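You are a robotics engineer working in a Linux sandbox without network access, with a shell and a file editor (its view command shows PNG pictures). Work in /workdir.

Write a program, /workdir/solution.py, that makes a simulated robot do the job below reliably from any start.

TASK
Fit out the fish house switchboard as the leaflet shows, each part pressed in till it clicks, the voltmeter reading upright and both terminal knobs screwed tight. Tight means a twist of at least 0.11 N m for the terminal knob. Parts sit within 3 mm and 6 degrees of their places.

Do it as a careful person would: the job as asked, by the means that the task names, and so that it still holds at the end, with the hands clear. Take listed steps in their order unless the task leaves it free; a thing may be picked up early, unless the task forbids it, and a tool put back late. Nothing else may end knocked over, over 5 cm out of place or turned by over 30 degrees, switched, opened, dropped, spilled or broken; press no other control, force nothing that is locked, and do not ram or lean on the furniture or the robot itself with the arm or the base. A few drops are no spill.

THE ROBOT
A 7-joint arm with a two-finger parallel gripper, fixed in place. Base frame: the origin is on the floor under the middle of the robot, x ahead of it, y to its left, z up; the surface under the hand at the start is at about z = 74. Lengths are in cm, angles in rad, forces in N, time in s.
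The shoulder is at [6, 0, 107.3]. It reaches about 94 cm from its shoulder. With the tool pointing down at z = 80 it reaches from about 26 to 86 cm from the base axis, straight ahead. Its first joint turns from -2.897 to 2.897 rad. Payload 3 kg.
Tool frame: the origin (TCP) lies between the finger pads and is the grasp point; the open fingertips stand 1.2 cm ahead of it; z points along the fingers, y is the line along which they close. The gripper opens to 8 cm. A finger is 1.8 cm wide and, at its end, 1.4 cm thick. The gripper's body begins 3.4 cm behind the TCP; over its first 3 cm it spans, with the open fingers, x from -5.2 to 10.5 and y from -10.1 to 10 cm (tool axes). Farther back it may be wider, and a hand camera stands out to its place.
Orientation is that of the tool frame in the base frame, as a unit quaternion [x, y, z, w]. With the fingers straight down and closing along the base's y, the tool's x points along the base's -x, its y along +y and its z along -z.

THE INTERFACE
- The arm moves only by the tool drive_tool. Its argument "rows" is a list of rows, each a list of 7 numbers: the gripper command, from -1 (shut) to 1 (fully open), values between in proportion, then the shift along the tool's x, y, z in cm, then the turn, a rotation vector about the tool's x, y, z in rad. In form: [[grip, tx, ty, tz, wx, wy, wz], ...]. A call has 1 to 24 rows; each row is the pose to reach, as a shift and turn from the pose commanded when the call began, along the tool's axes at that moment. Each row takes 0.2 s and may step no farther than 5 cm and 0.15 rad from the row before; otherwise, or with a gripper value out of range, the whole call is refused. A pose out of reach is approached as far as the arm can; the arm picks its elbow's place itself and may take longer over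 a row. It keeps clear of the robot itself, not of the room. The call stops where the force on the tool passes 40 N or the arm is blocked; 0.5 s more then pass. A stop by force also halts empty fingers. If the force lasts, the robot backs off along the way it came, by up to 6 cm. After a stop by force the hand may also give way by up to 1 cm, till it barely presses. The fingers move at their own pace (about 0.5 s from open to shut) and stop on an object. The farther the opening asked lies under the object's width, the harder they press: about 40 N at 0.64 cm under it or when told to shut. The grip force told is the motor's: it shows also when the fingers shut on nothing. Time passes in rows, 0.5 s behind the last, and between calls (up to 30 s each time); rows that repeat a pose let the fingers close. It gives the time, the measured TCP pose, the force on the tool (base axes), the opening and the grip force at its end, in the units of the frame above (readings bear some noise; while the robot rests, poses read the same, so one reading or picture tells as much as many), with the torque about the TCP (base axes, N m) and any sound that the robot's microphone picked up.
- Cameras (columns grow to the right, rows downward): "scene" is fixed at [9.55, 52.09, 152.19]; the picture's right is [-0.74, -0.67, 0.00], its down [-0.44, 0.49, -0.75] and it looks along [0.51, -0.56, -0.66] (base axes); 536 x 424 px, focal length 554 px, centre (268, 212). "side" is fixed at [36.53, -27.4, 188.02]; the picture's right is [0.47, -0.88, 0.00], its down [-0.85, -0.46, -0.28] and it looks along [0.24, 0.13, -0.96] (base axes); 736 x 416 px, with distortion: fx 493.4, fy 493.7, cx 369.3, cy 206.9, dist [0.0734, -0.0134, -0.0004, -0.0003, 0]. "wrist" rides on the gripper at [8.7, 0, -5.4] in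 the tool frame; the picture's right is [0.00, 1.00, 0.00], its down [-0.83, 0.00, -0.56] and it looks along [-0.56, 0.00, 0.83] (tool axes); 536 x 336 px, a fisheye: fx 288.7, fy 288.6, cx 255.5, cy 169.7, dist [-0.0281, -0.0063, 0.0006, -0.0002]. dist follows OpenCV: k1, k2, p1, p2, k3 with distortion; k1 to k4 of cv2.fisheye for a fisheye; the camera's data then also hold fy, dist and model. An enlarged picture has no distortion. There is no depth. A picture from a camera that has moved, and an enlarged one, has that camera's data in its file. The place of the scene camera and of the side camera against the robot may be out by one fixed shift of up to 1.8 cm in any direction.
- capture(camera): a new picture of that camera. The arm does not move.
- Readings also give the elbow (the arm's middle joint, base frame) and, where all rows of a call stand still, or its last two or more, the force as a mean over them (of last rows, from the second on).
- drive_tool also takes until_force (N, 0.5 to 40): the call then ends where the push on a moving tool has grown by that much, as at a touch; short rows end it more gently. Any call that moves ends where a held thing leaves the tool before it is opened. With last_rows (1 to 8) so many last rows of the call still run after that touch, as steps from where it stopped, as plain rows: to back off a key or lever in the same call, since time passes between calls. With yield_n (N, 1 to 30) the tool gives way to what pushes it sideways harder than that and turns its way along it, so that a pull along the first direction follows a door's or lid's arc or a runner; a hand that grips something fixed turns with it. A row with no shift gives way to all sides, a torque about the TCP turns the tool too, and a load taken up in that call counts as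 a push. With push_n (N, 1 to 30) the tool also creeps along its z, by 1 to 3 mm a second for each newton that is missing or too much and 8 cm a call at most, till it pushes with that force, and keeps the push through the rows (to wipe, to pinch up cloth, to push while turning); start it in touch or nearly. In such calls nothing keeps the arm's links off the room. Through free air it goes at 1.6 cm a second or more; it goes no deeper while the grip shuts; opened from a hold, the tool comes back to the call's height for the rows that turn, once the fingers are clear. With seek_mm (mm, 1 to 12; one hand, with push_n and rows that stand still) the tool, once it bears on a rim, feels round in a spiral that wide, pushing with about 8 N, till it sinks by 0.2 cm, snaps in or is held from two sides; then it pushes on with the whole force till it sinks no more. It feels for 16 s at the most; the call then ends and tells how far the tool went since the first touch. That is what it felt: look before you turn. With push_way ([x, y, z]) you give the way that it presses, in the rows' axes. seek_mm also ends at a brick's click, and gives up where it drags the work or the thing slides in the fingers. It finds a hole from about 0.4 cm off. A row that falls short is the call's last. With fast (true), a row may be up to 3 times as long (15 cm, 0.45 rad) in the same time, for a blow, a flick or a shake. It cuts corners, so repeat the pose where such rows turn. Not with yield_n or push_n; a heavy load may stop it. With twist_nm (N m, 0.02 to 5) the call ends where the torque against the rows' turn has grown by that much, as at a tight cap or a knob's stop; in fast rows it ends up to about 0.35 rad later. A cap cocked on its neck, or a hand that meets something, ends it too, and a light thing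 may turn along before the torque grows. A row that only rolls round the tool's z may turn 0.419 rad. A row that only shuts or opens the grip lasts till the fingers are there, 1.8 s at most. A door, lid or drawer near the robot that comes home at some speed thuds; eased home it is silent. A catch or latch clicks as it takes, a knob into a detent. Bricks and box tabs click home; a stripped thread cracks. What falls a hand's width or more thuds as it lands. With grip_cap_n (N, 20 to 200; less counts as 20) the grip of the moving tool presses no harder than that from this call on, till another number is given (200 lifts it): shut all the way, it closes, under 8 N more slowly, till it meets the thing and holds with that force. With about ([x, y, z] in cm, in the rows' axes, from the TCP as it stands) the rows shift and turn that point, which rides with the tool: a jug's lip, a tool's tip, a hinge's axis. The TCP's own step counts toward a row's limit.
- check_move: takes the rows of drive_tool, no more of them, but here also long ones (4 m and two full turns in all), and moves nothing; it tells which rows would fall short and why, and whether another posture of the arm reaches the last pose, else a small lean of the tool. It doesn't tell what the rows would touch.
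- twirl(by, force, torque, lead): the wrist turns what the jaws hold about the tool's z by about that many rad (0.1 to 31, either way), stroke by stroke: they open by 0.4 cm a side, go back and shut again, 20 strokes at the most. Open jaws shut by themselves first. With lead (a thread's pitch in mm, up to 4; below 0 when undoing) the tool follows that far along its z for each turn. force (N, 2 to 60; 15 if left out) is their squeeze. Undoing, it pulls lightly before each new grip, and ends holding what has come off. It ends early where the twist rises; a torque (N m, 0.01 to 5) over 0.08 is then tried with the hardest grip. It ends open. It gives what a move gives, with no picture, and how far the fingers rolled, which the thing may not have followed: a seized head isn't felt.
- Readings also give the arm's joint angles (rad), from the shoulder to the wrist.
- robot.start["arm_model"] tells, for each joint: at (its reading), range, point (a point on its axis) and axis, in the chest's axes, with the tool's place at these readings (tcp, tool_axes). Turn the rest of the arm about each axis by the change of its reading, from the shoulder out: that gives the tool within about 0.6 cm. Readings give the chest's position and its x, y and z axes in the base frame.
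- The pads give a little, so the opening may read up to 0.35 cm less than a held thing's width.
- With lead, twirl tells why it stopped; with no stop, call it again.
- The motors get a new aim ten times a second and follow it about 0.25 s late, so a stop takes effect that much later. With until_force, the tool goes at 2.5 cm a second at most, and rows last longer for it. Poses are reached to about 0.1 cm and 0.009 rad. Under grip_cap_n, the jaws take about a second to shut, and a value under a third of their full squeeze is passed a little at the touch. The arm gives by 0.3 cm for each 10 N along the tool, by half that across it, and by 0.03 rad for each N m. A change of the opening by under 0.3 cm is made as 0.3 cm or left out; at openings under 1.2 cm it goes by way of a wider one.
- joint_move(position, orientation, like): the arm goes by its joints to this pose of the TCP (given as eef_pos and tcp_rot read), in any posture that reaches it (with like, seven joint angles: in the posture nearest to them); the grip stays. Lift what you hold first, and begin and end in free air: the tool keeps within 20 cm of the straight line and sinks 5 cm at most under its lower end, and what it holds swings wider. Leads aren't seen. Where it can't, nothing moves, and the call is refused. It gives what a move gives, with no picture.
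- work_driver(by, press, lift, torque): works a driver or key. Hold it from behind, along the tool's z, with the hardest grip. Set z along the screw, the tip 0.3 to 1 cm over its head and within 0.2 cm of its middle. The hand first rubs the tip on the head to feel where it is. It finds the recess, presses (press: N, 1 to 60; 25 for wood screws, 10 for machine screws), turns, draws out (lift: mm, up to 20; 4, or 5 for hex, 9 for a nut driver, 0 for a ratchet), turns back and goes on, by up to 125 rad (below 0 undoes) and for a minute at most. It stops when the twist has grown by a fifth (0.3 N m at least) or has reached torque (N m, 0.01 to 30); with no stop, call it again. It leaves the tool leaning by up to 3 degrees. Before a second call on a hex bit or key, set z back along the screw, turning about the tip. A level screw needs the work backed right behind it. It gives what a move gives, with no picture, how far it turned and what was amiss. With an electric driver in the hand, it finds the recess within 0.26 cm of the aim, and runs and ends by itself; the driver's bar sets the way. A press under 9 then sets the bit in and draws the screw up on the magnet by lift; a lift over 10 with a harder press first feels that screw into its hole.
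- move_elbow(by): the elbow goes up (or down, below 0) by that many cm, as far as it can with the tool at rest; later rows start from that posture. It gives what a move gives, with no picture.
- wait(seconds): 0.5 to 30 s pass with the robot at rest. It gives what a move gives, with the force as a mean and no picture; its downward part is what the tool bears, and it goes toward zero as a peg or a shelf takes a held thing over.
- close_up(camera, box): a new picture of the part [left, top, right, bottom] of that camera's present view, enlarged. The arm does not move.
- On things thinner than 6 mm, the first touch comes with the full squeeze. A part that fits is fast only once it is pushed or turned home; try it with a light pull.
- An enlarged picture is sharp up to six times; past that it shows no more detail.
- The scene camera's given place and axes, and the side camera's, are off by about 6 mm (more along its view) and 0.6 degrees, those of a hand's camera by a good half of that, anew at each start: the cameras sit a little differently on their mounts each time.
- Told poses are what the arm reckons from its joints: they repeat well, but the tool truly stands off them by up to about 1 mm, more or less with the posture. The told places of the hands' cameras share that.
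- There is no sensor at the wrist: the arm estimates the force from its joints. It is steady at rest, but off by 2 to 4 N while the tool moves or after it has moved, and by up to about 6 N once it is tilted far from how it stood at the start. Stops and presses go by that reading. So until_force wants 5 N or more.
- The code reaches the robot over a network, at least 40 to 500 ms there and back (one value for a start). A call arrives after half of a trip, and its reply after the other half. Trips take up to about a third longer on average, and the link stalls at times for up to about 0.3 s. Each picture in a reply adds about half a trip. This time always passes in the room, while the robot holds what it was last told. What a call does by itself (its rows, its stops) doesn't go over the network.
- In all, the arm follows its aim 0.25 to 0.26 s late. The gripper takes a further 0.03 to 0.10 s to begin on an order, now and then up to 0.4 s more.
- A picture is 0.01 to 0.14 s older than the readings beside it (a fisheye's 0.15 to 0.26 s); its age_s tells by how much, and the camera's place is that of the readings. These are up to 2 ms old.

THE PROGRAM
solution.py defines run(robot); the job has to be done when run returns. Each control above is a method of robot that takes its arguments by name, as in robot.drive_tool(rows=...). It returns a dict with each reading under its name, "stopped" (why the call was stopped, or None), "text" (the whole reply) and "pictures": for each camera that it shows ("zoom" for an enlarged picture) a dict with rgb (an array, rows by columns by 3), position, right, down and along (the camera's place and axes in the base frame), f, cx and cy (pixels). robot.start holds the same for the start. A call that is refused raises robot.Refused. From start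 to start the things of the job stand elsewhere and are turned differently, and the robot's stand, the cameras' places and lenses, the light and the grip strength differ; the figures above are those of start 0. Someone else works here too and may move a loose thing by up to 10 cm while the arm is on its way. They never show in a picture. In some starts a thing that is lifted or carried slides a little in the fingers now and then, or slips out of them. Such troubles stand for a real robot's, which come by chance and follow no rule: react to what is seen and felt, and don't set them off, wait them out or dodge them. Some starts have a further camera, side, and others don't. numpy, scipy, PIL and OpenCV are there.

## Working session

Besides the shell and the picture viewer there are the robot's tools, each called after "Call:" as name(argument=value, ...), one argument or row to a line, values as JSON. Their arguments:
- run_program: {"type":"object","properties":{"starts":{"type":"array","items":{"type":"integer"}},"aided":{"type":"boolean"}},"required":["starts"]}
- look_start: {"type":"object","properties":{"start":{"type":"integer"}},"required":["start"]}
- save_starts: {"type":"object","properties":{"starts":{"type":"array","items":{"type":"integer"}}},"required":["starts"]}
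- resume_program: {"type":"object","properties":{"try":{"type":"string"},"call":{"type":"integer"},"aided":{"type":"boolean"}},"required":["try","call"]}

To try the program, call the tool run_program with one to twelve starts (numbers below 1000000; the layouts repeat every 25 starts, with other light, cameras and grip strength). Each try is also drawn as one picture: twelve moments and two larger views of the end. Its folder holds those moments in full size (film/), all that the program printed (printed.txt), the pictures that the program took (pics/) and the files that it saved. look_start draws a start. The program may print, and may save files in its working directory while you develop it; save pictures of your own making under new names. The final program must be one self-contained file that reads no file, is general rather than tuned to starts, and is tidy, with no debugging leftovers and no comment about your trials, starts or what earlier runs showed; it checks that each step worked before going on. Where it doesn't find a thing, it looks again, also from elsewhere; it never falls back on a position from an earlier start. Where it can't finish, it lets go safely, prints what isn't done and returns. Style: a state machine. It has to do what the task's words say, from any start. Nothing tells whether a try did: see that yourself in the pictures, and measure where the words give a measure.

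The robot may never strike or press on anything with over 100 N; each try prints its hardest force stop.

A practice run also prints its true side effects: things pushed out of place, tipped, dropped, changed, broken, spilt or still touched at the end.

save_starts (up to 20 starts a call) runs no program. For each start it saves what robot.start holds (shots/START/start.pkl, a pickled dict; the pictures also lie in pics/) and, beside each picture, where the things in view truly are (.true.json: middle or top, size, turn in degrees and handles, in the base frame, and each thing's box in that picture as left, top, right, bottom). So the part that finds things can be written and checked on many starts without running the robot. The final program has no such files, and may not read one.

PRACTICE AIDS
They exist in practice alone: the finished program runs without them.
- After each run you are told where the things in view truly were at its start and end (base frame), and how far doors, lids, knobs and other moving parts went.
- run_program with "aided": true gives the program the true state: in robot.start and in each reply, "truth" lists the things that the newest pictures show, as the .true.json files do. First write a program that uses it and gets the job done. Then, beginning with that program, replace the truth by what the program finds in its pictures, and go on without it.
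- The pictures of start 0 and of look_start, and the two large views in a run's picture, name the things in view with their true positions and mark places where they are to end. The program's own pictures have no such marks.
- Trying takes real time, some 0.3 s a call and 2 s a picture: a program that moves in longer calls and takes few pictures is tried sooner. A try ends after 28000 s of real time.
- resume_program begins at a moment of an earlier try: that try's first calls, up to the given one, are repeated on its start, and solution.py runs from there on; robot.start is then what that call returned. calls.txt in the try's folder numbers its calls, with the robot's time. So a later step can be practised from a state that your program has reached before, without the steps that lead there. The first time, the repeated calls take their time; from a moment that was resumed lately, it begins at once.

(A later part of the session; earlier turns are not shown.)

Call:
run_program(
  starts=[51,53,54,57,60,62,66,69],
)

```text
start 51: the program ran to its end; ended at 1628 s after 1022 calls; force stops 0; side effects: none; picture: runs/043_start51/film.png
truly, at the start (base frame, cm): flat fuse middle [60.1, -34.9, 74.2], turned 24.0 degrees; flat fuse middle [67.1, -10.4, 74.2], turned -131.0 degrees; flat fuse middle [47.9, -9.9, 74.2], turned -61.0 degrees; flat fuse middle [76.5, -1.5, 74.2], turned 57.0 degrees; flat fuse middle [48.1, 6.5, 74.2], turned -35.0 degrees; flat fuse middle [74.1, -13.4, 74.2], turned -121.0 degrees; fuse cover middle [46.0, -1.8, 75.2], turned 21.0 degrees; cube relay middle [35.5, 27.1, 75.4], turned -123.0 degrees; cube relay middle [48.6, 11.5, 75.4], turned 24.0 degrees; rocker switch middle [73.1, 48.0, 75.2], turned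 -75.0 degrees; rocker switch middle [73.0, 30.0, 75.2], turned 4.0 degrees; rocker switch middle [48.5, 17.0, 75.2], turned 9.0 degrees; voltmeter middle [80.3, 39.7, 75.8], turned 154.0 degrees; usb charger middle [42.8, 35.1, 75.8], turned 167.0 degrees; power outlet middle [52.5, 32.1, 75.8], turned -92.0 degrees; dome lamp middle [76.7, 10.1, 75.7], turned 99.0 degrees
truly, at the end (base frame, cm): flat fuse middle [61.0, -2.5, 79.9], turned -90.0 degrees; flat fuse middle [58.4, -0.1, 79.9], turned -90.0 degrees; flat fuse middle [58.4, -2.5, 79.9], turned -90.0 degrees; flat fuse middle [76.5, -1.5, 74.2], turned 57.0 degrees; flat fuse middle [48.1, 6.5, 74.2], turned -35.0 degrees; flat fuse middle [74.1, -13.4, 74.2], turned -121.0 degrees; fuse cover middle [61.0, -1.3, 80.0], turned 90.0 degrees; cube relay middle [64.0, 19.5, 80.3], turned 90.0 degrees; cube relay middle [64.0, 13.8, 80.3], turned 90.0 degrees; rocker switch middle [58.0, 19.5, 78.1], turned -90.0 degrees; rocker switch middle [58.0, 13.8, 78.1], turned -90.0 degrees; rocker switch middle [58.0, 8.1, 78.1], turned -90.0 degrees; voltmeter middle [69.8, 19.5, 77.7], turned -90.0 degrees; usb charger middle [69.8, 13.8, 77.7], turned 90.0 degrees; power outlet middle [69.8, 8.1, 77.7], turned -136.0 degrees; dome lamp middle [64.0, 8.1, 78.2], turned 150.0 degrees
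3[1]3[2]GRASP>SURVEY@182 3D238 RECOVER>SURVEY@238 4[3]2[4]1D377 RECOVER>SURVEY@377 [5]2D440 RECOVER>SURVEY@440 [6]2D505 RECOVER>SURVEY@505 1TW-10 [7]1TW13 [8]1[9]3[10]2D682 RECOVER>SURVEY@682 1[11]3[12]3D811 RECOVER>SURVEY@811 1[13]3D889 RECOVER>SURVEY@889 1[14]3D964 RECOVER>SURVEY@964 2[15]
calls 1021 pics 144 t 1627.9 cpu 105 real 1588

start 53: the program ran to its end; ended at 2196 s after 1366 calls; force stops 1, the hardest at 40 N; side effects: none; picture: runs/043_start53/film.png
truly, at the start (base frame, cm): flat fuse middle [44.6, 15.8, 74.2], turned -53.0 degrees; flat fuse middle [47.7, 4.5, 74.2], turned -30.0 degrees; flat fuse middle [57.8, -24.4, 74.2], turned 110.0 degrees; flat fuse middle [65.5, -6.8, 74.2], turned 154.0 degrees; flat fuse middle [40.7, -18.6, 74.2], turned -145.0 degrees; flat fuse middle [47.7, -4.9, 74.2], turned -39.0 degrees; fuse cover middle [75.8, -9.4, 75.2], turned 28.0 degrees; cube relay middle [57.5, 42.4, 75.4], turned 125.0 degrees; cube relay middle [84.6, 42.7, 75.4], turned 59.0 degrees; rocker switch middle [46.2, 25.7, 75.2], turned -23.0 degrees; rocker switch middle [38.0, 38.9, 75.2], turned 8.0 degrees; rocker switch middle [52.6, 34.1, 75.2], turned -162.0 degrees; voltmeter middle [36.1, 29.9, 75.8], turned 119.0 degrees; usb charger middle [38.8, 21.1, 75.8], turned 52.0 degrees; power outlet middle [54.4, 53.2, 75.8], turned -46.0 degrees; dome lamp middle [77.0, 18.0, 75.7], turned -144.0 degrees
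truly, at the end (base frame, cm): flat fuse middle [44.6, 15.8, 74.2], turned -53.0 degrees; flat fuse middle [58.4, 5.0, 80.0], turned -90.0 degrees; flat fuse middle [58.4, 2.4, 79.9], turned -90.0 degrees; flat fuse middle [61.0, 2.5, 79.9], turned -90.0 degrees; flat fuse middle [40.7, -18.6, 74.2], turned -145.0 degrees; flat fuse middle [47.7, -4.9, 74.2], turned -39.0 degrees; fuse cover middle [61.0, 3.7, 80.0], turned 90.0 degrees; cube relay middle [64.0, 24.5, 80.3], turned 90.0 degrees; cube relay middle [64.0, 18.8, 80.3], turned -90.0 degrees; rocker switch middle [58.0, 24.5, 78.1], turned -90.0 degrees; rocker switch middle [58.0, 18.8, 78.1], turned -90.0 degrees; rocker switch middle [58.0, 13.1, 78.1], turned 90.0 degrees; voltmeter middle [61.2, 35.7, 75.6], turned -124.0 degrees; usb charger middle [69.8, 18.8, 77.7], turned 90.0 degrees; power outlet middle [69.8, 13.1, 77.7], turned -124.0 degrees; dome lamp middle [64.0, 13.1, 78.2], turned 118.0 degrees
3[1]2[2]3[3]1D220 RECOVER>SURVEY@220 1[4]1D263 RECOVER>SURVEY@263 LOOSE@291 [5]1D322 RECOVER>SURVEY@322 [6]2D381 RECOVER>SURVEY@381 CHOOSE>FINISH@825 SKIP:voltmeter 2TW12 [7]1D881 RECOVER>SURVEY@881 2[8]3D987 RECOVER>SURVEY@987 1[9]2D1051 RECOVER>SURVEY@1051 1[10]3D1134 RECOVER>SURVEY@1134 1[11]2[12]3D1251 RECOVER>SURVEY@1251 2[13]3[14]
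calls 1366 pics 351 t 2195.7 cpu 362 real 2312

start 54: the program ran to its end; ended at 5362 s after 3940 calls; force stops 1, the hardest at 40 N; side effects: pp fuse3 on the floor; picture: runs/043_start54/film.png
truly, at the start (base frame, cm): flat fuse middle [29.6, -31.2, 74.2], turned -52.0 degrees; flat fuse middle [45.5, -25.8, 74.2], turned 58.0 degrees; flat fuse middle [22.3, -40.5, 74.2], turned -61.0 degrees; flat fuse middle [46.6, -21.5, 74.2], turned 146.0 degrees; flat fuse middle [42.3, -34.4, 74.2], turned 67.0 degrees; flat fuse middle [36.8, -22.7, 74.2], turned -28.0 degrees; fuse cover middle [27.0, -55.5, 75.2], turned 149.0 degrees; cube relay middle [50.4, -16.9, 75.4], turned -81.0 degrees; cube relay middle [83.0, -23.7, 75.4], turned -135.0 degrees; rocker switch middle [78.5, -2.5, 75.2], turned -144.0 degrees; rocker switch middle [79.9, -16.4, 75.2], turned 41.0 degrees; rocker switch middle [75.4, 13.2, 75.2], turned 170.0 degrees; voltmeter middle [64.0, -2.6, 75.8], turned -135.0 degrees; usb charger middle [88.7, -2.4, 75.8], turned -177.0 degrees; power outlet middle [54.4, -6.3, 75.8], turned -156.0 degrees; dome lamp middle [74.5, -10.8, 75.7], turned -103.0 degrees
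truly, at the end (base frame, cm): flat fuse middle [51.9, -34.3, 79.9], turned 45.0 degrees; flat fuse middle [52.5, -26.6, 78.4], turned 113.0 degrees; flat fuse middle [34.4, -22.7, 0.2], turned 137.0 degrees; flat fuse middle [51.9, -30.7, 79.9], turned -135.0 degrees; flat fuse middle [50.1, -32.5, 79.9], turned -135.0 degrees; fuse cover middle [52.8, -33.5, 80.0], turned -135.0 degrees; cube relay middle [69.6, -20.9, 80.3], turned -135.0 degrees; cube relay middle [65.6, -24.9, 80.3], turned -135.0 degrees; rocker switch middle [65.4, -16.6, 78.1], turned -135.0 degrees; rocker switch middle [61.4, -20.7, 78.1], turned 45.0 degrees; rocker switch middle [57.4, -24.7, 78.1], turned 45.0 degrees; voltmeter middle [73.7, -25.0, 77.7], turned -136.0 degrees; usb charger middle [69.7, -29.0, 77.7], turned -136.0 degrees; power outlet middle [65.7, -33.0, 77.7], turned -148.0 degrees; dome lamp middle [61.6, -28.9, 78.2], turned 146.0 degrees; terminal knob middle [61.1, -38.2, 79.9], turned -166.0 degrees
GRASP>SURVEY@63 2CARRY>RECOVER@411 RECOVER>SURVEY@411 3[1]3D527 RECOVER>SURVEY@527 4[2]2[3]1[4]1[5]2D1074 RECOVER>SURVEY@1074 [6]1TW16 [7]APPROACH>SURVEY@1523 2D1893 RECOVER>SURVEY@1893 2TW-8 [8]1D2007 RECOVER>SURVEY@2007 2[9]3D2479 RECOVER>SURVEY@2479 3[10]2[11]3D3000 RECOVER>SURVEY@3000 1[12]3D3412 RECOVER>SURVEY@3412 1[13]3[14]2D3854 RECOVER>SURVEY@3854 1SET_DOWN>SURVEY@3893 2[15]
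calls 3940 pics 1617 t 5361.7 cpu 1321 real 6543

start 57: the program did not end by itself; ended at 25278 s after 25692 calls; force stops 5, the hardest at 53 N; side effects: none; picture: runs/043_start57/film.png
truly, at the start (base frame, cm): flat fuse middle [75.9, -27.6, 74.2], turned 24.0 degrees; flat fuse middle [69.1, -25.5, 74.2], turned -154.0 degrees; flat fuse middle [43.0, -13.9, 74.2], turned 52.0 degrees; flat fuse middle [72.4, -44.8, 74.2], turned 47.0 degrees; flat fuse middle [75.6, -33.3, 74.2], turned 129.0 degrees; flat fuse middle [64.2, -25.0, 74.2], turned 130.0 degrees; fuse cover middle [44.2, -23.6, 75.2], turned 58.0 degrees; cube relay middle [51.4, -14.2, 75.4], turned -40.0 degrees; cube relay middle [72.2, 44.7, 75.4], turned 98.0 degrees; rocker switch middle [52.6, 24.9, 75.2], turned -126.0 degrees; rocker switch middle [44.9, 3.6, 75.2], turned -77.0 degrees; rocker switch middle [52.1, -4.3, 75.2], turned 140.0 degrees; voltmeter middle [59.0, 26.9, 75.8], turned -169.0 degrees; usb charger middle [43.1, 10.5, 75.8], turned -50.0 degrees; power outlet middle [73.9, 34.4, 75.8], turned -78.0 degrees; dome lamp middle [36.5, 29.0, 75.7], turned -123.0 degrees
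truly, at the end (base frame, cm): flat fuse middle [59.5, 23.2, 74.2], turned -91.0 degrees; flat fuse middle [69.1, -25.5, 74.2], turned -154.0 degrees; flat fuse middle [43.0, -13.9, 74.2], turned 52.0 degrees; flat fuse middle [61.0, -12.5, 79.9], turned -90.0 degrees; flat fuse middle [58.4, -10.1, 80.0], turned -90.0 degrees; flat fuse middle [58.4, -12.6, 79.9], turned 90.0 degrees; fuse cover middle [61.0, -11.3, 80.0], turned 90.0 degrees; cube relay middle [51.4, -14.2, 75.4], turned -40.0 degrees; cube relay middle [72.2, 44.7, 75.4], turned 98.0 degrees; rocker switch middle [52.6, 24.9, 75.2], turned -126.0 degrees; rocker switch middle [44.9, 3.6, 75.2], turned -77.0 degrees; rocker switch middle [52.1, -4.3, 75.2], turned 140.0 degrees; voltmeter middle [69.8, 9.5, 77.7], turned -90.0 degrees; usb charger middle [69.8, 3.8, 77.7], turned -91.0 degrees; power outlet middle [71.7, -0.7, 79.9], turned -13.0 degrees; dome lamp middle [36.5, 29.0, 75.7], turned -123.0 degrees

start 60: the program ran to its end; ended at 1912 s after 1254 calls; force stops 3, the hardest at 51 N; side effects: none; picture: runs/043_start60/film.png
truly, at the start (base frame, cm): flat fuse middle [38.8, -43.9, 74.2], turned -127.0 degrees; flat fuse middle [60.9, -30.7, 74.2], turned 136.0 degrees; flat fuse middle [75.7, -38.6, 74.2], turned -53.0 degrees; flat fuse middle [69.5, -31.6, 74.2], turned 118.0 degrees; flat fuse middle [78.9, -45.8, 74.2], turned -25.0 degrees; flat fuse middle [45.6, -35.6, 74.2], turned 23.0 degrees; fuse cover middle [59.5, -54.0, 75.2], turned -40.0 degrees; cube relay middle [55.4, 17.2, 75.4], turned -40.0 degrees; cube relay middle [48.9, 2.6, 75.4], turned 116.0 degrees; rocker switch middle [55.5, 34.6, 75.2], turned -134.0 degrees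; rocker switch middle [81.2, 21.3, 75.2], turned -165.0 degrees; rocker switch middle [70.7, 12.1, 75.2], turned 175.0 degrees; voltmeter middle [93.9, 13.0, 75.8], turned -149.0 degrees; usb charger middle [61.0, 27.9, 75.8], turned 160.0 degrees; power outlet middle [43.2, 12.6, 75.8], turned 86.0 degrees; dome lamp middle [76.6, -6.0, 75.7], turned 25.0 degrees
truly, at the end (base frame, cm): flat fuse middle [61.0, -22.6, 79.9], turned 90.0 degrees; flat fuse middle [58.4, -20.1, 79.9], turned 90.0 degrees; flat fuse middle [58.4, -22.6, 79.9], turned -90.0 degrees; flat fuse middle [69.5, -31.6, 74.2], turned 118.0 degrees; flat fuse middle [78.9, -45.8, 74.2], turned -25.0 degrees; flat fuse middle [45.6, -35.6, 74.2], turned 23.0 degrees; fuse cover middle [61.0, -21.3, 80.0], turned -90.0 degrees; cube relay middle [64.0, -0.5, 80.3], turned -90.0 degrees; cube relay middle [64.0, -6.2, 80.3], turned 90.0 degrees; rocker switch middle [58.0, -0.5, 78.1], turned 90.0 degrees; rocker switch middle [58.0, -6.2, 78.1], turned 90.0 degrees; rocker switch middle [58.0, -11.9, 78.1], turned 90.0 degrees; voltmeter middle [69.8, -0.5, 77.7], turned -89.0 degrees; usb charger middle [69.8, -6.2, 77.7], turned 90.0 degrees; power outlet middle [69.8, -11.9, 77.7], turned 69.0 degrees; dome lamp middle [64.0, -11.9, 78.2], turned 31.0 degrees
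APPROACH>SURVEY@61 3D117 RECOVER>SURVEY@117 1PRESS>PRESS_ON_TOP@145 LOOSE@160 2[1]3[2]2D298 RECOVER>SURVEY@298 2[3]1[4]2D394 RECOVER>SURVEY@394 [5]2[6]2TW9 [7]1D532 RECOVER>SURVEY@532 GRASP>SURVEY@547 GRASP>SURVEY@563 GRASP>SURVEY@580 1SET_DOWN>SURVEY@605 2TW4 [8]2D689 RECOVER>SURVEY@689 1[9]3[10]2[11]3[12]2D1012 RECOVER>SURVEY@1012 3[13]3[14]3D1181 RECOVER>SURVEY@1181 1SET_DOWN>SURVEY@1208 2[15]
calls 1252 pics 211 t 1912.4 cpu 182 real 1931

start 62: the program ran to its end; ended at 2211 s after 1618 calls; force stops 1, the hardest at 40 N; side effects: none; picture: runs/043_start62/film.png
truly, at the start (base frame, cm): flat fuse middle [58.4, -20.3, 74.2], turned 125.0 degrees; flat fuse middle [68.3, -20.4, 74.2], turned 102.0 degrees; flat fuse middle [79.5, -9.4, 74.2], turned 114.0 degrees; flat fuse middle [48.9, -42.0, 74.2], turned 46.0 degrees; flat fuse middle [46.9, -9.3, 74.2], turned -109.0 degrees; flat fuse middle [74.4, -38.0, 74.2], turned -73.0 degrees; fuse cover middle [71.7, -28.3, 75.2], turned -165.0 degrees; cube relay middle [43.0, 7.6, 75.4], turned -40.0 degrees; cube relay middle [51.9, 8.4, 75.4], turned -89.0 degrees; rocker switch middle [37.4, 22.9, 75.2], turned -34.0 degrees; rocker switch middle [63.5, 29.4, 75.2], turned 150.0 degrees; rocker switch middle [44.9, 0.1, 75.2], turned -115.0 degrees; voltmeter middle [90.1, 27.5, 75.8], turned 91.0 degrees; usb charger middle [62.5, 18.8, 75.8], turned 3.0 degrees; power outlet middle [78.2, -3.2, 75.8], turned 154.0 degrees; dome lamp middle [68.3, 41.4, 75.7], turned 101.0 degrees
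truly, at the end (base frame, cm): flat fuse middle [58.4, -20.3, 74.2], turned 125.0 degrees; flat fuse middle [58.4, -10.1, 79.9], turned -90.0 degrees; flat fuse middle [79.5, -9.4, 74.2], turned 114.0 degrees; flat fuse middle [61.0, -12.5, 79.9], turned -90.0 degrees; flat fuse middle [46.9, -9.3, 74.2], turned -109.0 degrees; flat fuse middle [58.4, -12.5, 79.9], turned 90.0 degrees; fuse cover middle [61.0, -11.3, 80.0], turned -90.0 degrees; cube relay middle [64.0, 9.5, 80.3], turned -90.0 degrees; cube relay middle [64.0, 3.8, 80.3], turned -90.0 degrees; rocker switch middle [58.0, 9.5, 78.1], turned -90.0 degrees; rocker switch middle [58.0, 3.8, 78.1], turned 90.0 degrees; rocker switch middle [58.0, -1.9, 78.1], turned -90.0 degrees; voltmeter middle [69.8, 9.5, 77.7], turned -90.0 degrees; usb charger middle [69.8, 3.8, 77.7], turned -90.0 degrees; power outlet middle [69.8, -1.9, 77.8], turned 161.0 degrees; dome lamp middle [64.0, -1.9, 78.2], turned 43.0 degrees
GRASP>SURVEY@77 3[1]3D192 RECOVER>SURVEY@192 1[2]2D252 RECOVER>SURVEY@252 4[3]1D350 RECOVER>SURVEY@350 1[4]1D394 RECOVER>SURVEY@394 [5]1D440 RECOVER>SURVEY@440 [6]2D503 RECOVER>SURVEY@503 2TW-11 [7]1D576 RECOVER>SURVEY@576 1TW-13 [8]1D630 RECOVER>SURVEY@630 CHOOSE>FINISH@1255 SKIP:power outlet 2[9]2[10]3[11]2D1422 RECOVER>SURVEY@1422 2[12]2D1502 RECOVER>SURVEY@1502 1[13]3D1582 RECOVER>SURVEY@1582 1[14]
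calls 1618 pics 492 t 2211.4 cpu 305 real 2348

start 66: the program ran to its end; ended at 2304 s after 1453 calls; force stops 3, the hardest at 53 N; side effects: none; picture: runs/043_start66/film.png
truly, at the start (base frame, cm): flat fuse middle [43.9, -3.1, 74.2], turned 56.0 degrees; flat fuse middle [80.4, -2.4, 74.2], turned -128.0 degrees; flat fuse middle [49.6, -8.7, 74.2], turned -139.0 degrees; flat fuse middle [76.9, -12.6, 74.2], turned 180.0 degrees; flat fuse middle [82.8, -38.3, 74.2], turned 162.0 degrees; flat fuse middle [65.2, -28.6, 74.2], turned -74.0 degrees; fuse cover middle [74.2, -27.7, 75.2], turned 115.0 degrees; cube relay middle [61.0, 29.4, 75.4], turned 124.0 degrees; cube relay middle [84.4, 34.9, 75.4], turned 59.0 degrees; rocker switch middle [86.4, 25.9, 75.2], turned 106.0 degrees; rocker switch middle [68.3, 25.1, 75.2], turned 1.0 degrees; rocker switch middle [69.7, 32.4, 75.2], turned 73.0 degrees; voltmeter middle [37.4, 34.5, 75.8], turned 156.0 degrees; usb charger middle [48.7, 10.0, 75.8], turned -64.0 degrees; power outlet middle [66.8, 38.4, 75.8], turned 39.0 degrees; dome lamp middle [79.0, 14.8, 75.7], turned 123.0 degrees
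truly, at the end (base frame, cm): flat fuse middle [61.0, -12.6, 79.9], turned -90.0 degrees; flat fuse middle [58.4, -10.1, 79.9], turned -90.0 degrees; flat fuse middle [49.6, -8.7, 74.2], turned -139.0 degrees; flat fuse middle [76.9, -12.6, 74.2], turned 180.0 degrees; flat fuse middle [82.8, -38.3, 74.2], turned 162.0 degrees; flat fuse middle [58.4, -12.6, 79.9], turned -90.0 degrees; fuse cover middle [61.0, -11.3, 80.0], turned 90.0 degrees; cube relay middle [64.0, 9.5, 80.3], turned 90.0 degrees; cube relay middle [64.0, 3.8, 80.3], turned 90.0 degrees; rocker switch middle [58.0, 9.5, 78.1], turned 90.0 degrees; rocker switch middle [58.0, 3.8, 78.2], turned 90.0 degrees; rocker switch middle [58.0, -1.9, 78.1], turned 90.0 degrees; voltmeter middle [69.8, 9.5, 77.7], turned -89.0 degrees; usb charger middle [69.8, 3.8, 77.7], turned -90.0 degrees; power outlet middle [69.8, -1.9, 77.8], turned 1.0 degrees; dome lamp middle [64.0, -1.9, 78.2], turned 121.0 degrees
3D104 RECOVER>SURVEY@104 1PRESS>PRESS_ON_TOP@133 [1]3[2]3[3]1D279 RECOVER>SURVEY@279 1[4]1D327 RECOVER>SURVEY@327 [5]2[6]1D417 RECOVER>SURVEY@417 1TW8 [7]2D561 RECOVER>SURVEY@561 1TW-12 [8]1D612 RECOVER>SURVEY@612 CHOOSE>FINISH@1004 SKIP:power outlet 3D1052 RECOVER>SURVEY@1052 1[9]2[10]2CARRY>RECOVER@1150 RECOVER>SURVEY@1150 1D1168 RECOVER>SURVEY@1168 1[11]2CARRY>RECOVER@1220 RECOVER>SURVEY@1220 3[12]1CARRY>RECOVER@1287 RECOVER>SURVEY@1287 1SET_DOWN>SURVEY@1308 3D1358 RECOVER>SURVEY@1358 1[13]2D1423 RECOVER>SURVEY@1423 1[14]
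calls 1453 pics 358 t 2304.0 cpu 271 real 2301

start 69: the program ran to its end; ended at 3486 s after 2229 calls; force stops 3, the hardest at 46 N; side effects: none; picture: runs/043_start69/film.png
truly, at the start (base frame, cm): flat fuse middle [55.6, 28.8, 74.2], turned 60.0 degrees; flat fuse middle [71.3, 4.1, 74.2], turned -53.0 degrees; flat fuse middle [68.1, -3.8, 74.2], turned 109.0 degrees; flat fuse middle [48.4, -11.9, 74.2], turned -23.0 degrees; flat fuse middle [50.3, 26.2, 74.2], turned 33.0 degrees; flat fuse middle [50.0, 20.1, 74.2], turned 61.0 degrees; fuse cover middle [84.3, 4.8, 75.2], turned -34.0 degrees; cube relay middle [40.4, 40.1, 75.4], turned 121.0 degrees; cube relay middle [46.3, 64.3, 75.4], turned -129.0 degrees; rocker switch middle [57.4, 47.1, 75.2], turned 109.0 degrees; rocker switch middle [48.0, 56.2, 75.2], turned 63.0 degrees; rocker switch middle [57.1, 23.5, 75.2], turned 165.0 degrees; voltmeter middle [85.0, 32.1, 75.8], turned 23.0 degrees; usb charger middle [73.0, 51.1, 75.8], turned -140.0 degrees; power outlet middle [60.0, 66.9, 75.8], turned -151.0 degrees; dome lamp middle [63.1, 54.8, 75.7], turned 90.0 degrees
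truly, at the end (base frame, cm): flat fuse middle [55.6, 28.8, 74.2], turned 60.0 degrees; flat fuse middle [71.3, 4.1, 74.2], turned -53.0 degrees; flat fuse middle [63.4, 17.4, 79.9], turned -90.0 degrees; flat fuse middle [66.0, 17.4, 80.0], turned -90.0 degrees; flat fuse middle [63.4, 19.9, 79.9], turned -90.0 degrees; flat fuse middle [50.0, 20.1, 74.2], turned 61.0 degrees; fuse cover middle [66.0, 18.7, 80.0], turned -90.0 degrees; cube relay middle [53.9, -18.9, 75.4], turned -96.0 degrees; cube relay middle [69.1, 33.8, 80.6], turned -90.0 degrees; rocker switch middle [63.0, 39.5, 78.1], turned 90.0 degrees; rocker switch middle [63.0, 33.8, 78.1], turned 90.0 degrees; rocker switch middle [63.0, 28.1, 78.1], turned 90.0 degrees; voltmeter middle [74.8, 39.5, 77.7], turned -90.0 degrees; usb charger middle [74.8, 33.8, 77.7], turned 93.0 degrees; power outlet middle [74.8, 28.1, 77.8], turned 167.0 degrees; dome lamp middle [69.0, 28.1, 78.2], turned -96.0 degrees
2D83 RECOVER>SURVEY@83 1PRESS>PRESS_ON_TOP@112 [1]3D170 RECOVER>SURVEY@170 1[2]3[3]1D276 RECOVER>SURVEY@276 1[4]1INSERT>PUT_BACK@343 2[5]1D397 RECOVER>SURVEY@397 [6]2D462 RECOVER>SURVEY@462 1SET_DOWN>SURVEY@486 3TW5 INSERT>PUT_BACK@562 2[7]2D631 RECOVER>SURVEY@631 1SET_DOWN>RECOVER@651 RECOVER>SURVEY@651 1TW9 [8]2D714 RECOVER>SURVEY@714 CHOOSE>FINISH@974 SKIP:power outlet 2D1005 RECOVER>SURVEY@1005 2[9]2D1086 RECOVER>SURVEY@1086 1INSERT>PUT_BACK@1126 2INSERT>PUT_BACK@1167 2INSERT>PUT_BACK@1204 2INSERT>PUT_BACK@1241 2INSERT>PUT_BACK@1284 2INSERT>PUT_BACK@1329 2INSERT>PUT_BACK@1371 2INSERT>PUT_BACK@1414 2INSERT>PUT_BACK@1458 2INSERT>PUT_BACK@1502 2INSERT>PUT_BACK@1548 1CHOOSE>FINISH@1557 SKIP:relay 1INSERT>PUT_BACK@1597 2CARRY>RECOVER@1612 RECOVER>SURVEY@1612 1CARRY>RECOVER@1625 RECOVER>SURVEY@1625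 3D1675 RECOVER>SURVEY@1675 1CARRY>RECOVER@1693 RECOVER>SURVEY@1693 2CARRY>PUT_BACK@1725 2CARRY>PUT_BACK@1743 2CARRY>RECOVER@1758 RECOVER>SURVEY@1758 1CARRY>RECOVER@1772 RECOVER>SURVEY@1772 1SET_DOWN>SURVEY@1794 1CARRY>RECOVER@1807 RECOVER>FINISH@1807 SKIP:relay 3D1852 RECOVER>SURVEY@1852 1CARRY>RECOVER@1870 RECOVER>SURVEY@1870 3SET_DOWN>RECOVER@1918 RECOVER>SURVEY@1918 3[10]2CARRY>RECOVER@2009 RECOVER>SURVEY@2009 3D2059 RECOVER>SURVEY@2059 1SET_DOWN>SURVEY@2090 2[11]3D2181 RECOVER>SURVEY@2181 1[12]
calls 2228 pics 339 t 3485.8 cpu 304 real 3447
```

```bash
cd /workdir; ls runs/043_start57 | wc -l; du -sh runs/043_start57 runs; df -h /workdir | tail -1; wc -l runs/043_start57/log.txt; grep -n "DROP\|>>" runs/043_start57/log.txt | tail -8 | cut -c1-170; tail -32 runs/043_start57/log.txt | cut -c1-170
```

```text
7250
4.5G	runs/043_start57
7.2G	runs
/dev/vda        252G   14G   69G  17% /
29596 runs/043_start57/log.txt
991:  >> 5 black knob [ 70.14 -13.79  80.47] sl0 y-1 -> board [ 70.14 -13.79  78.97] tilt 0 width 2.0
1019:  >> 6 voltmeter [58.9  26.88 75.78] sl0 y-168 -> board [69.72  9.51 78.34] tilt -0 width 3.6
1061:  >> 7 USB charger [43.01 10.53 75.78] sl0 y131 -> bench [46.91 29.99 76.57] tilt -6 width 3.6
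1082:  >> 7 USB charger [46.91 29.99 75.77] sl0 y161 -> board [69.73  3.81 78.35] tilt 0 width 3.6
1100:  DROP c783 USB charger [69.8   3.81 83.55] 
1113:  >> 7 USB charger [69.7   3.83 77.92] sl1 y-91 -> board [69.73  3.81 78.35] tilt -1 width 3.6
1153:  >> 8 power outlet [73.78 34.34 75.77] sl0 y2 -> board [69.73 -1.89 78.36] tilt -0 width 3.6
1171:  DROP c833 power outlet [69.72 -1.89 85.3 ] 
    rack fit [-0.08  0.   -0.01] 0.56 0.88 len 65 [ 54.83 -28.97  75.75]
SURVEY c25665 t25250 cpu3021
   c25666 t25254 swing at [ 77.11 -10.08  94.6 ] err [-0.1  -0.09  0.01] q [-0.1  0.5 -0.   1.8 -0.4  0.5 -2.2] dq 0.01 w 7.99  
   c25668 look v10826
SURVEY c25668 t25255 cpu3021
   c25669 t25257 swing at [77.2  -9.98 94.56] err [-0.01  0.02 -0.03] q [-0.1  0.5 -0.   1.8 -0.4  0.5 -2.2] dq 0.01 w 7.99  
   c25671 look v10827
SURVEY c25671 t25258 cpu3022
   c25672 t25261 swing at [ 55.51 -23.23  94.57] err [-0.02 -0.02 -0.02] q [-0.4  0.1 -0.   2.4 -0.7  0.3 -2. ] dq 0.03 w 7.99  
   c25674 look v10828
   c25675 look v10829 [ 54.91 -28.98  75.76] 9
    rack fit [-0.07 -0.02 -0.01] 0.55 0.88 len 65 [ 54.84 -28.99  75.75]
SURVEY c25675 t25262 cpu3022
   c25676 t25264 swing at [ 55.54 -23.2   94.56] err [ 0.04  0.   -0.03] q [-0.4  0.1 -0.   2.4 -0.7  0.3 -2. ] dq 0.03 w 7.99  
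   c25678 look v10830
   c25679 look v10831 [ 54.91 -28.98  75.76] 9
    rack fit [-0.07 -0.02 -0.01] 0.55 0.88 len 65 [ 54.84 -28.99  75.74]
SURVEY c25679 t25265 cpu3023
   c25680 t25267 swing at [ 55.54 -23.2   94.56] err [ 0.02 -0.04 -0.03] q [-0.4  0.1 -0.   2.4 -0.7  0.3 -2. ] dq 0.03 w 7.99  
   c25682 look v10832
   c25683 look v10833 [ 54.91 -28.98  75.76] 9
    rack fit [-0.07 -0.02 -0.01] 0.55 0.88 len 65 [ 54.84 -28.99  75.74]
SURVEY c25683 t25268 cpu3023
   c25684 t25271 swing at [77.08 -9.87 94.57] err [ 0.04  0.1  -0.02] q [-0.1  0.5 -0.   1.8 -0.4  0.5 -2.2] dq 0.00 w 7.99  
   c25686 look v10834
SURVEY c25686 t25272 cpu3024
   c25687 t25274 swing at [ 55.46 -23.28  94.61] err [-0.01 -0.07  0.02] q [-0.4  0.1 -0.1  2.4 -0.7  0.3 -2. ] dq 0.05 w 7.99  
   c25689 look v10835
   c25690 look v10836 [ 54.91 -28.98  75.76] 9
    rack fit [-0.08 -0.02 -0.01] 0.55 0.88 len 65 [ 54.83 -29.    75.75]
SURVEY c25690 t25275 cpu3024
   c25691 t25277 swing at [ 55.47 -23.07  94.6 ] err [-0.01  0.05  0.01] q [-0.4  0.1 -0.1  2.4 -0.7  0.3 -2. ] dq 0.05 w 7.99  
```

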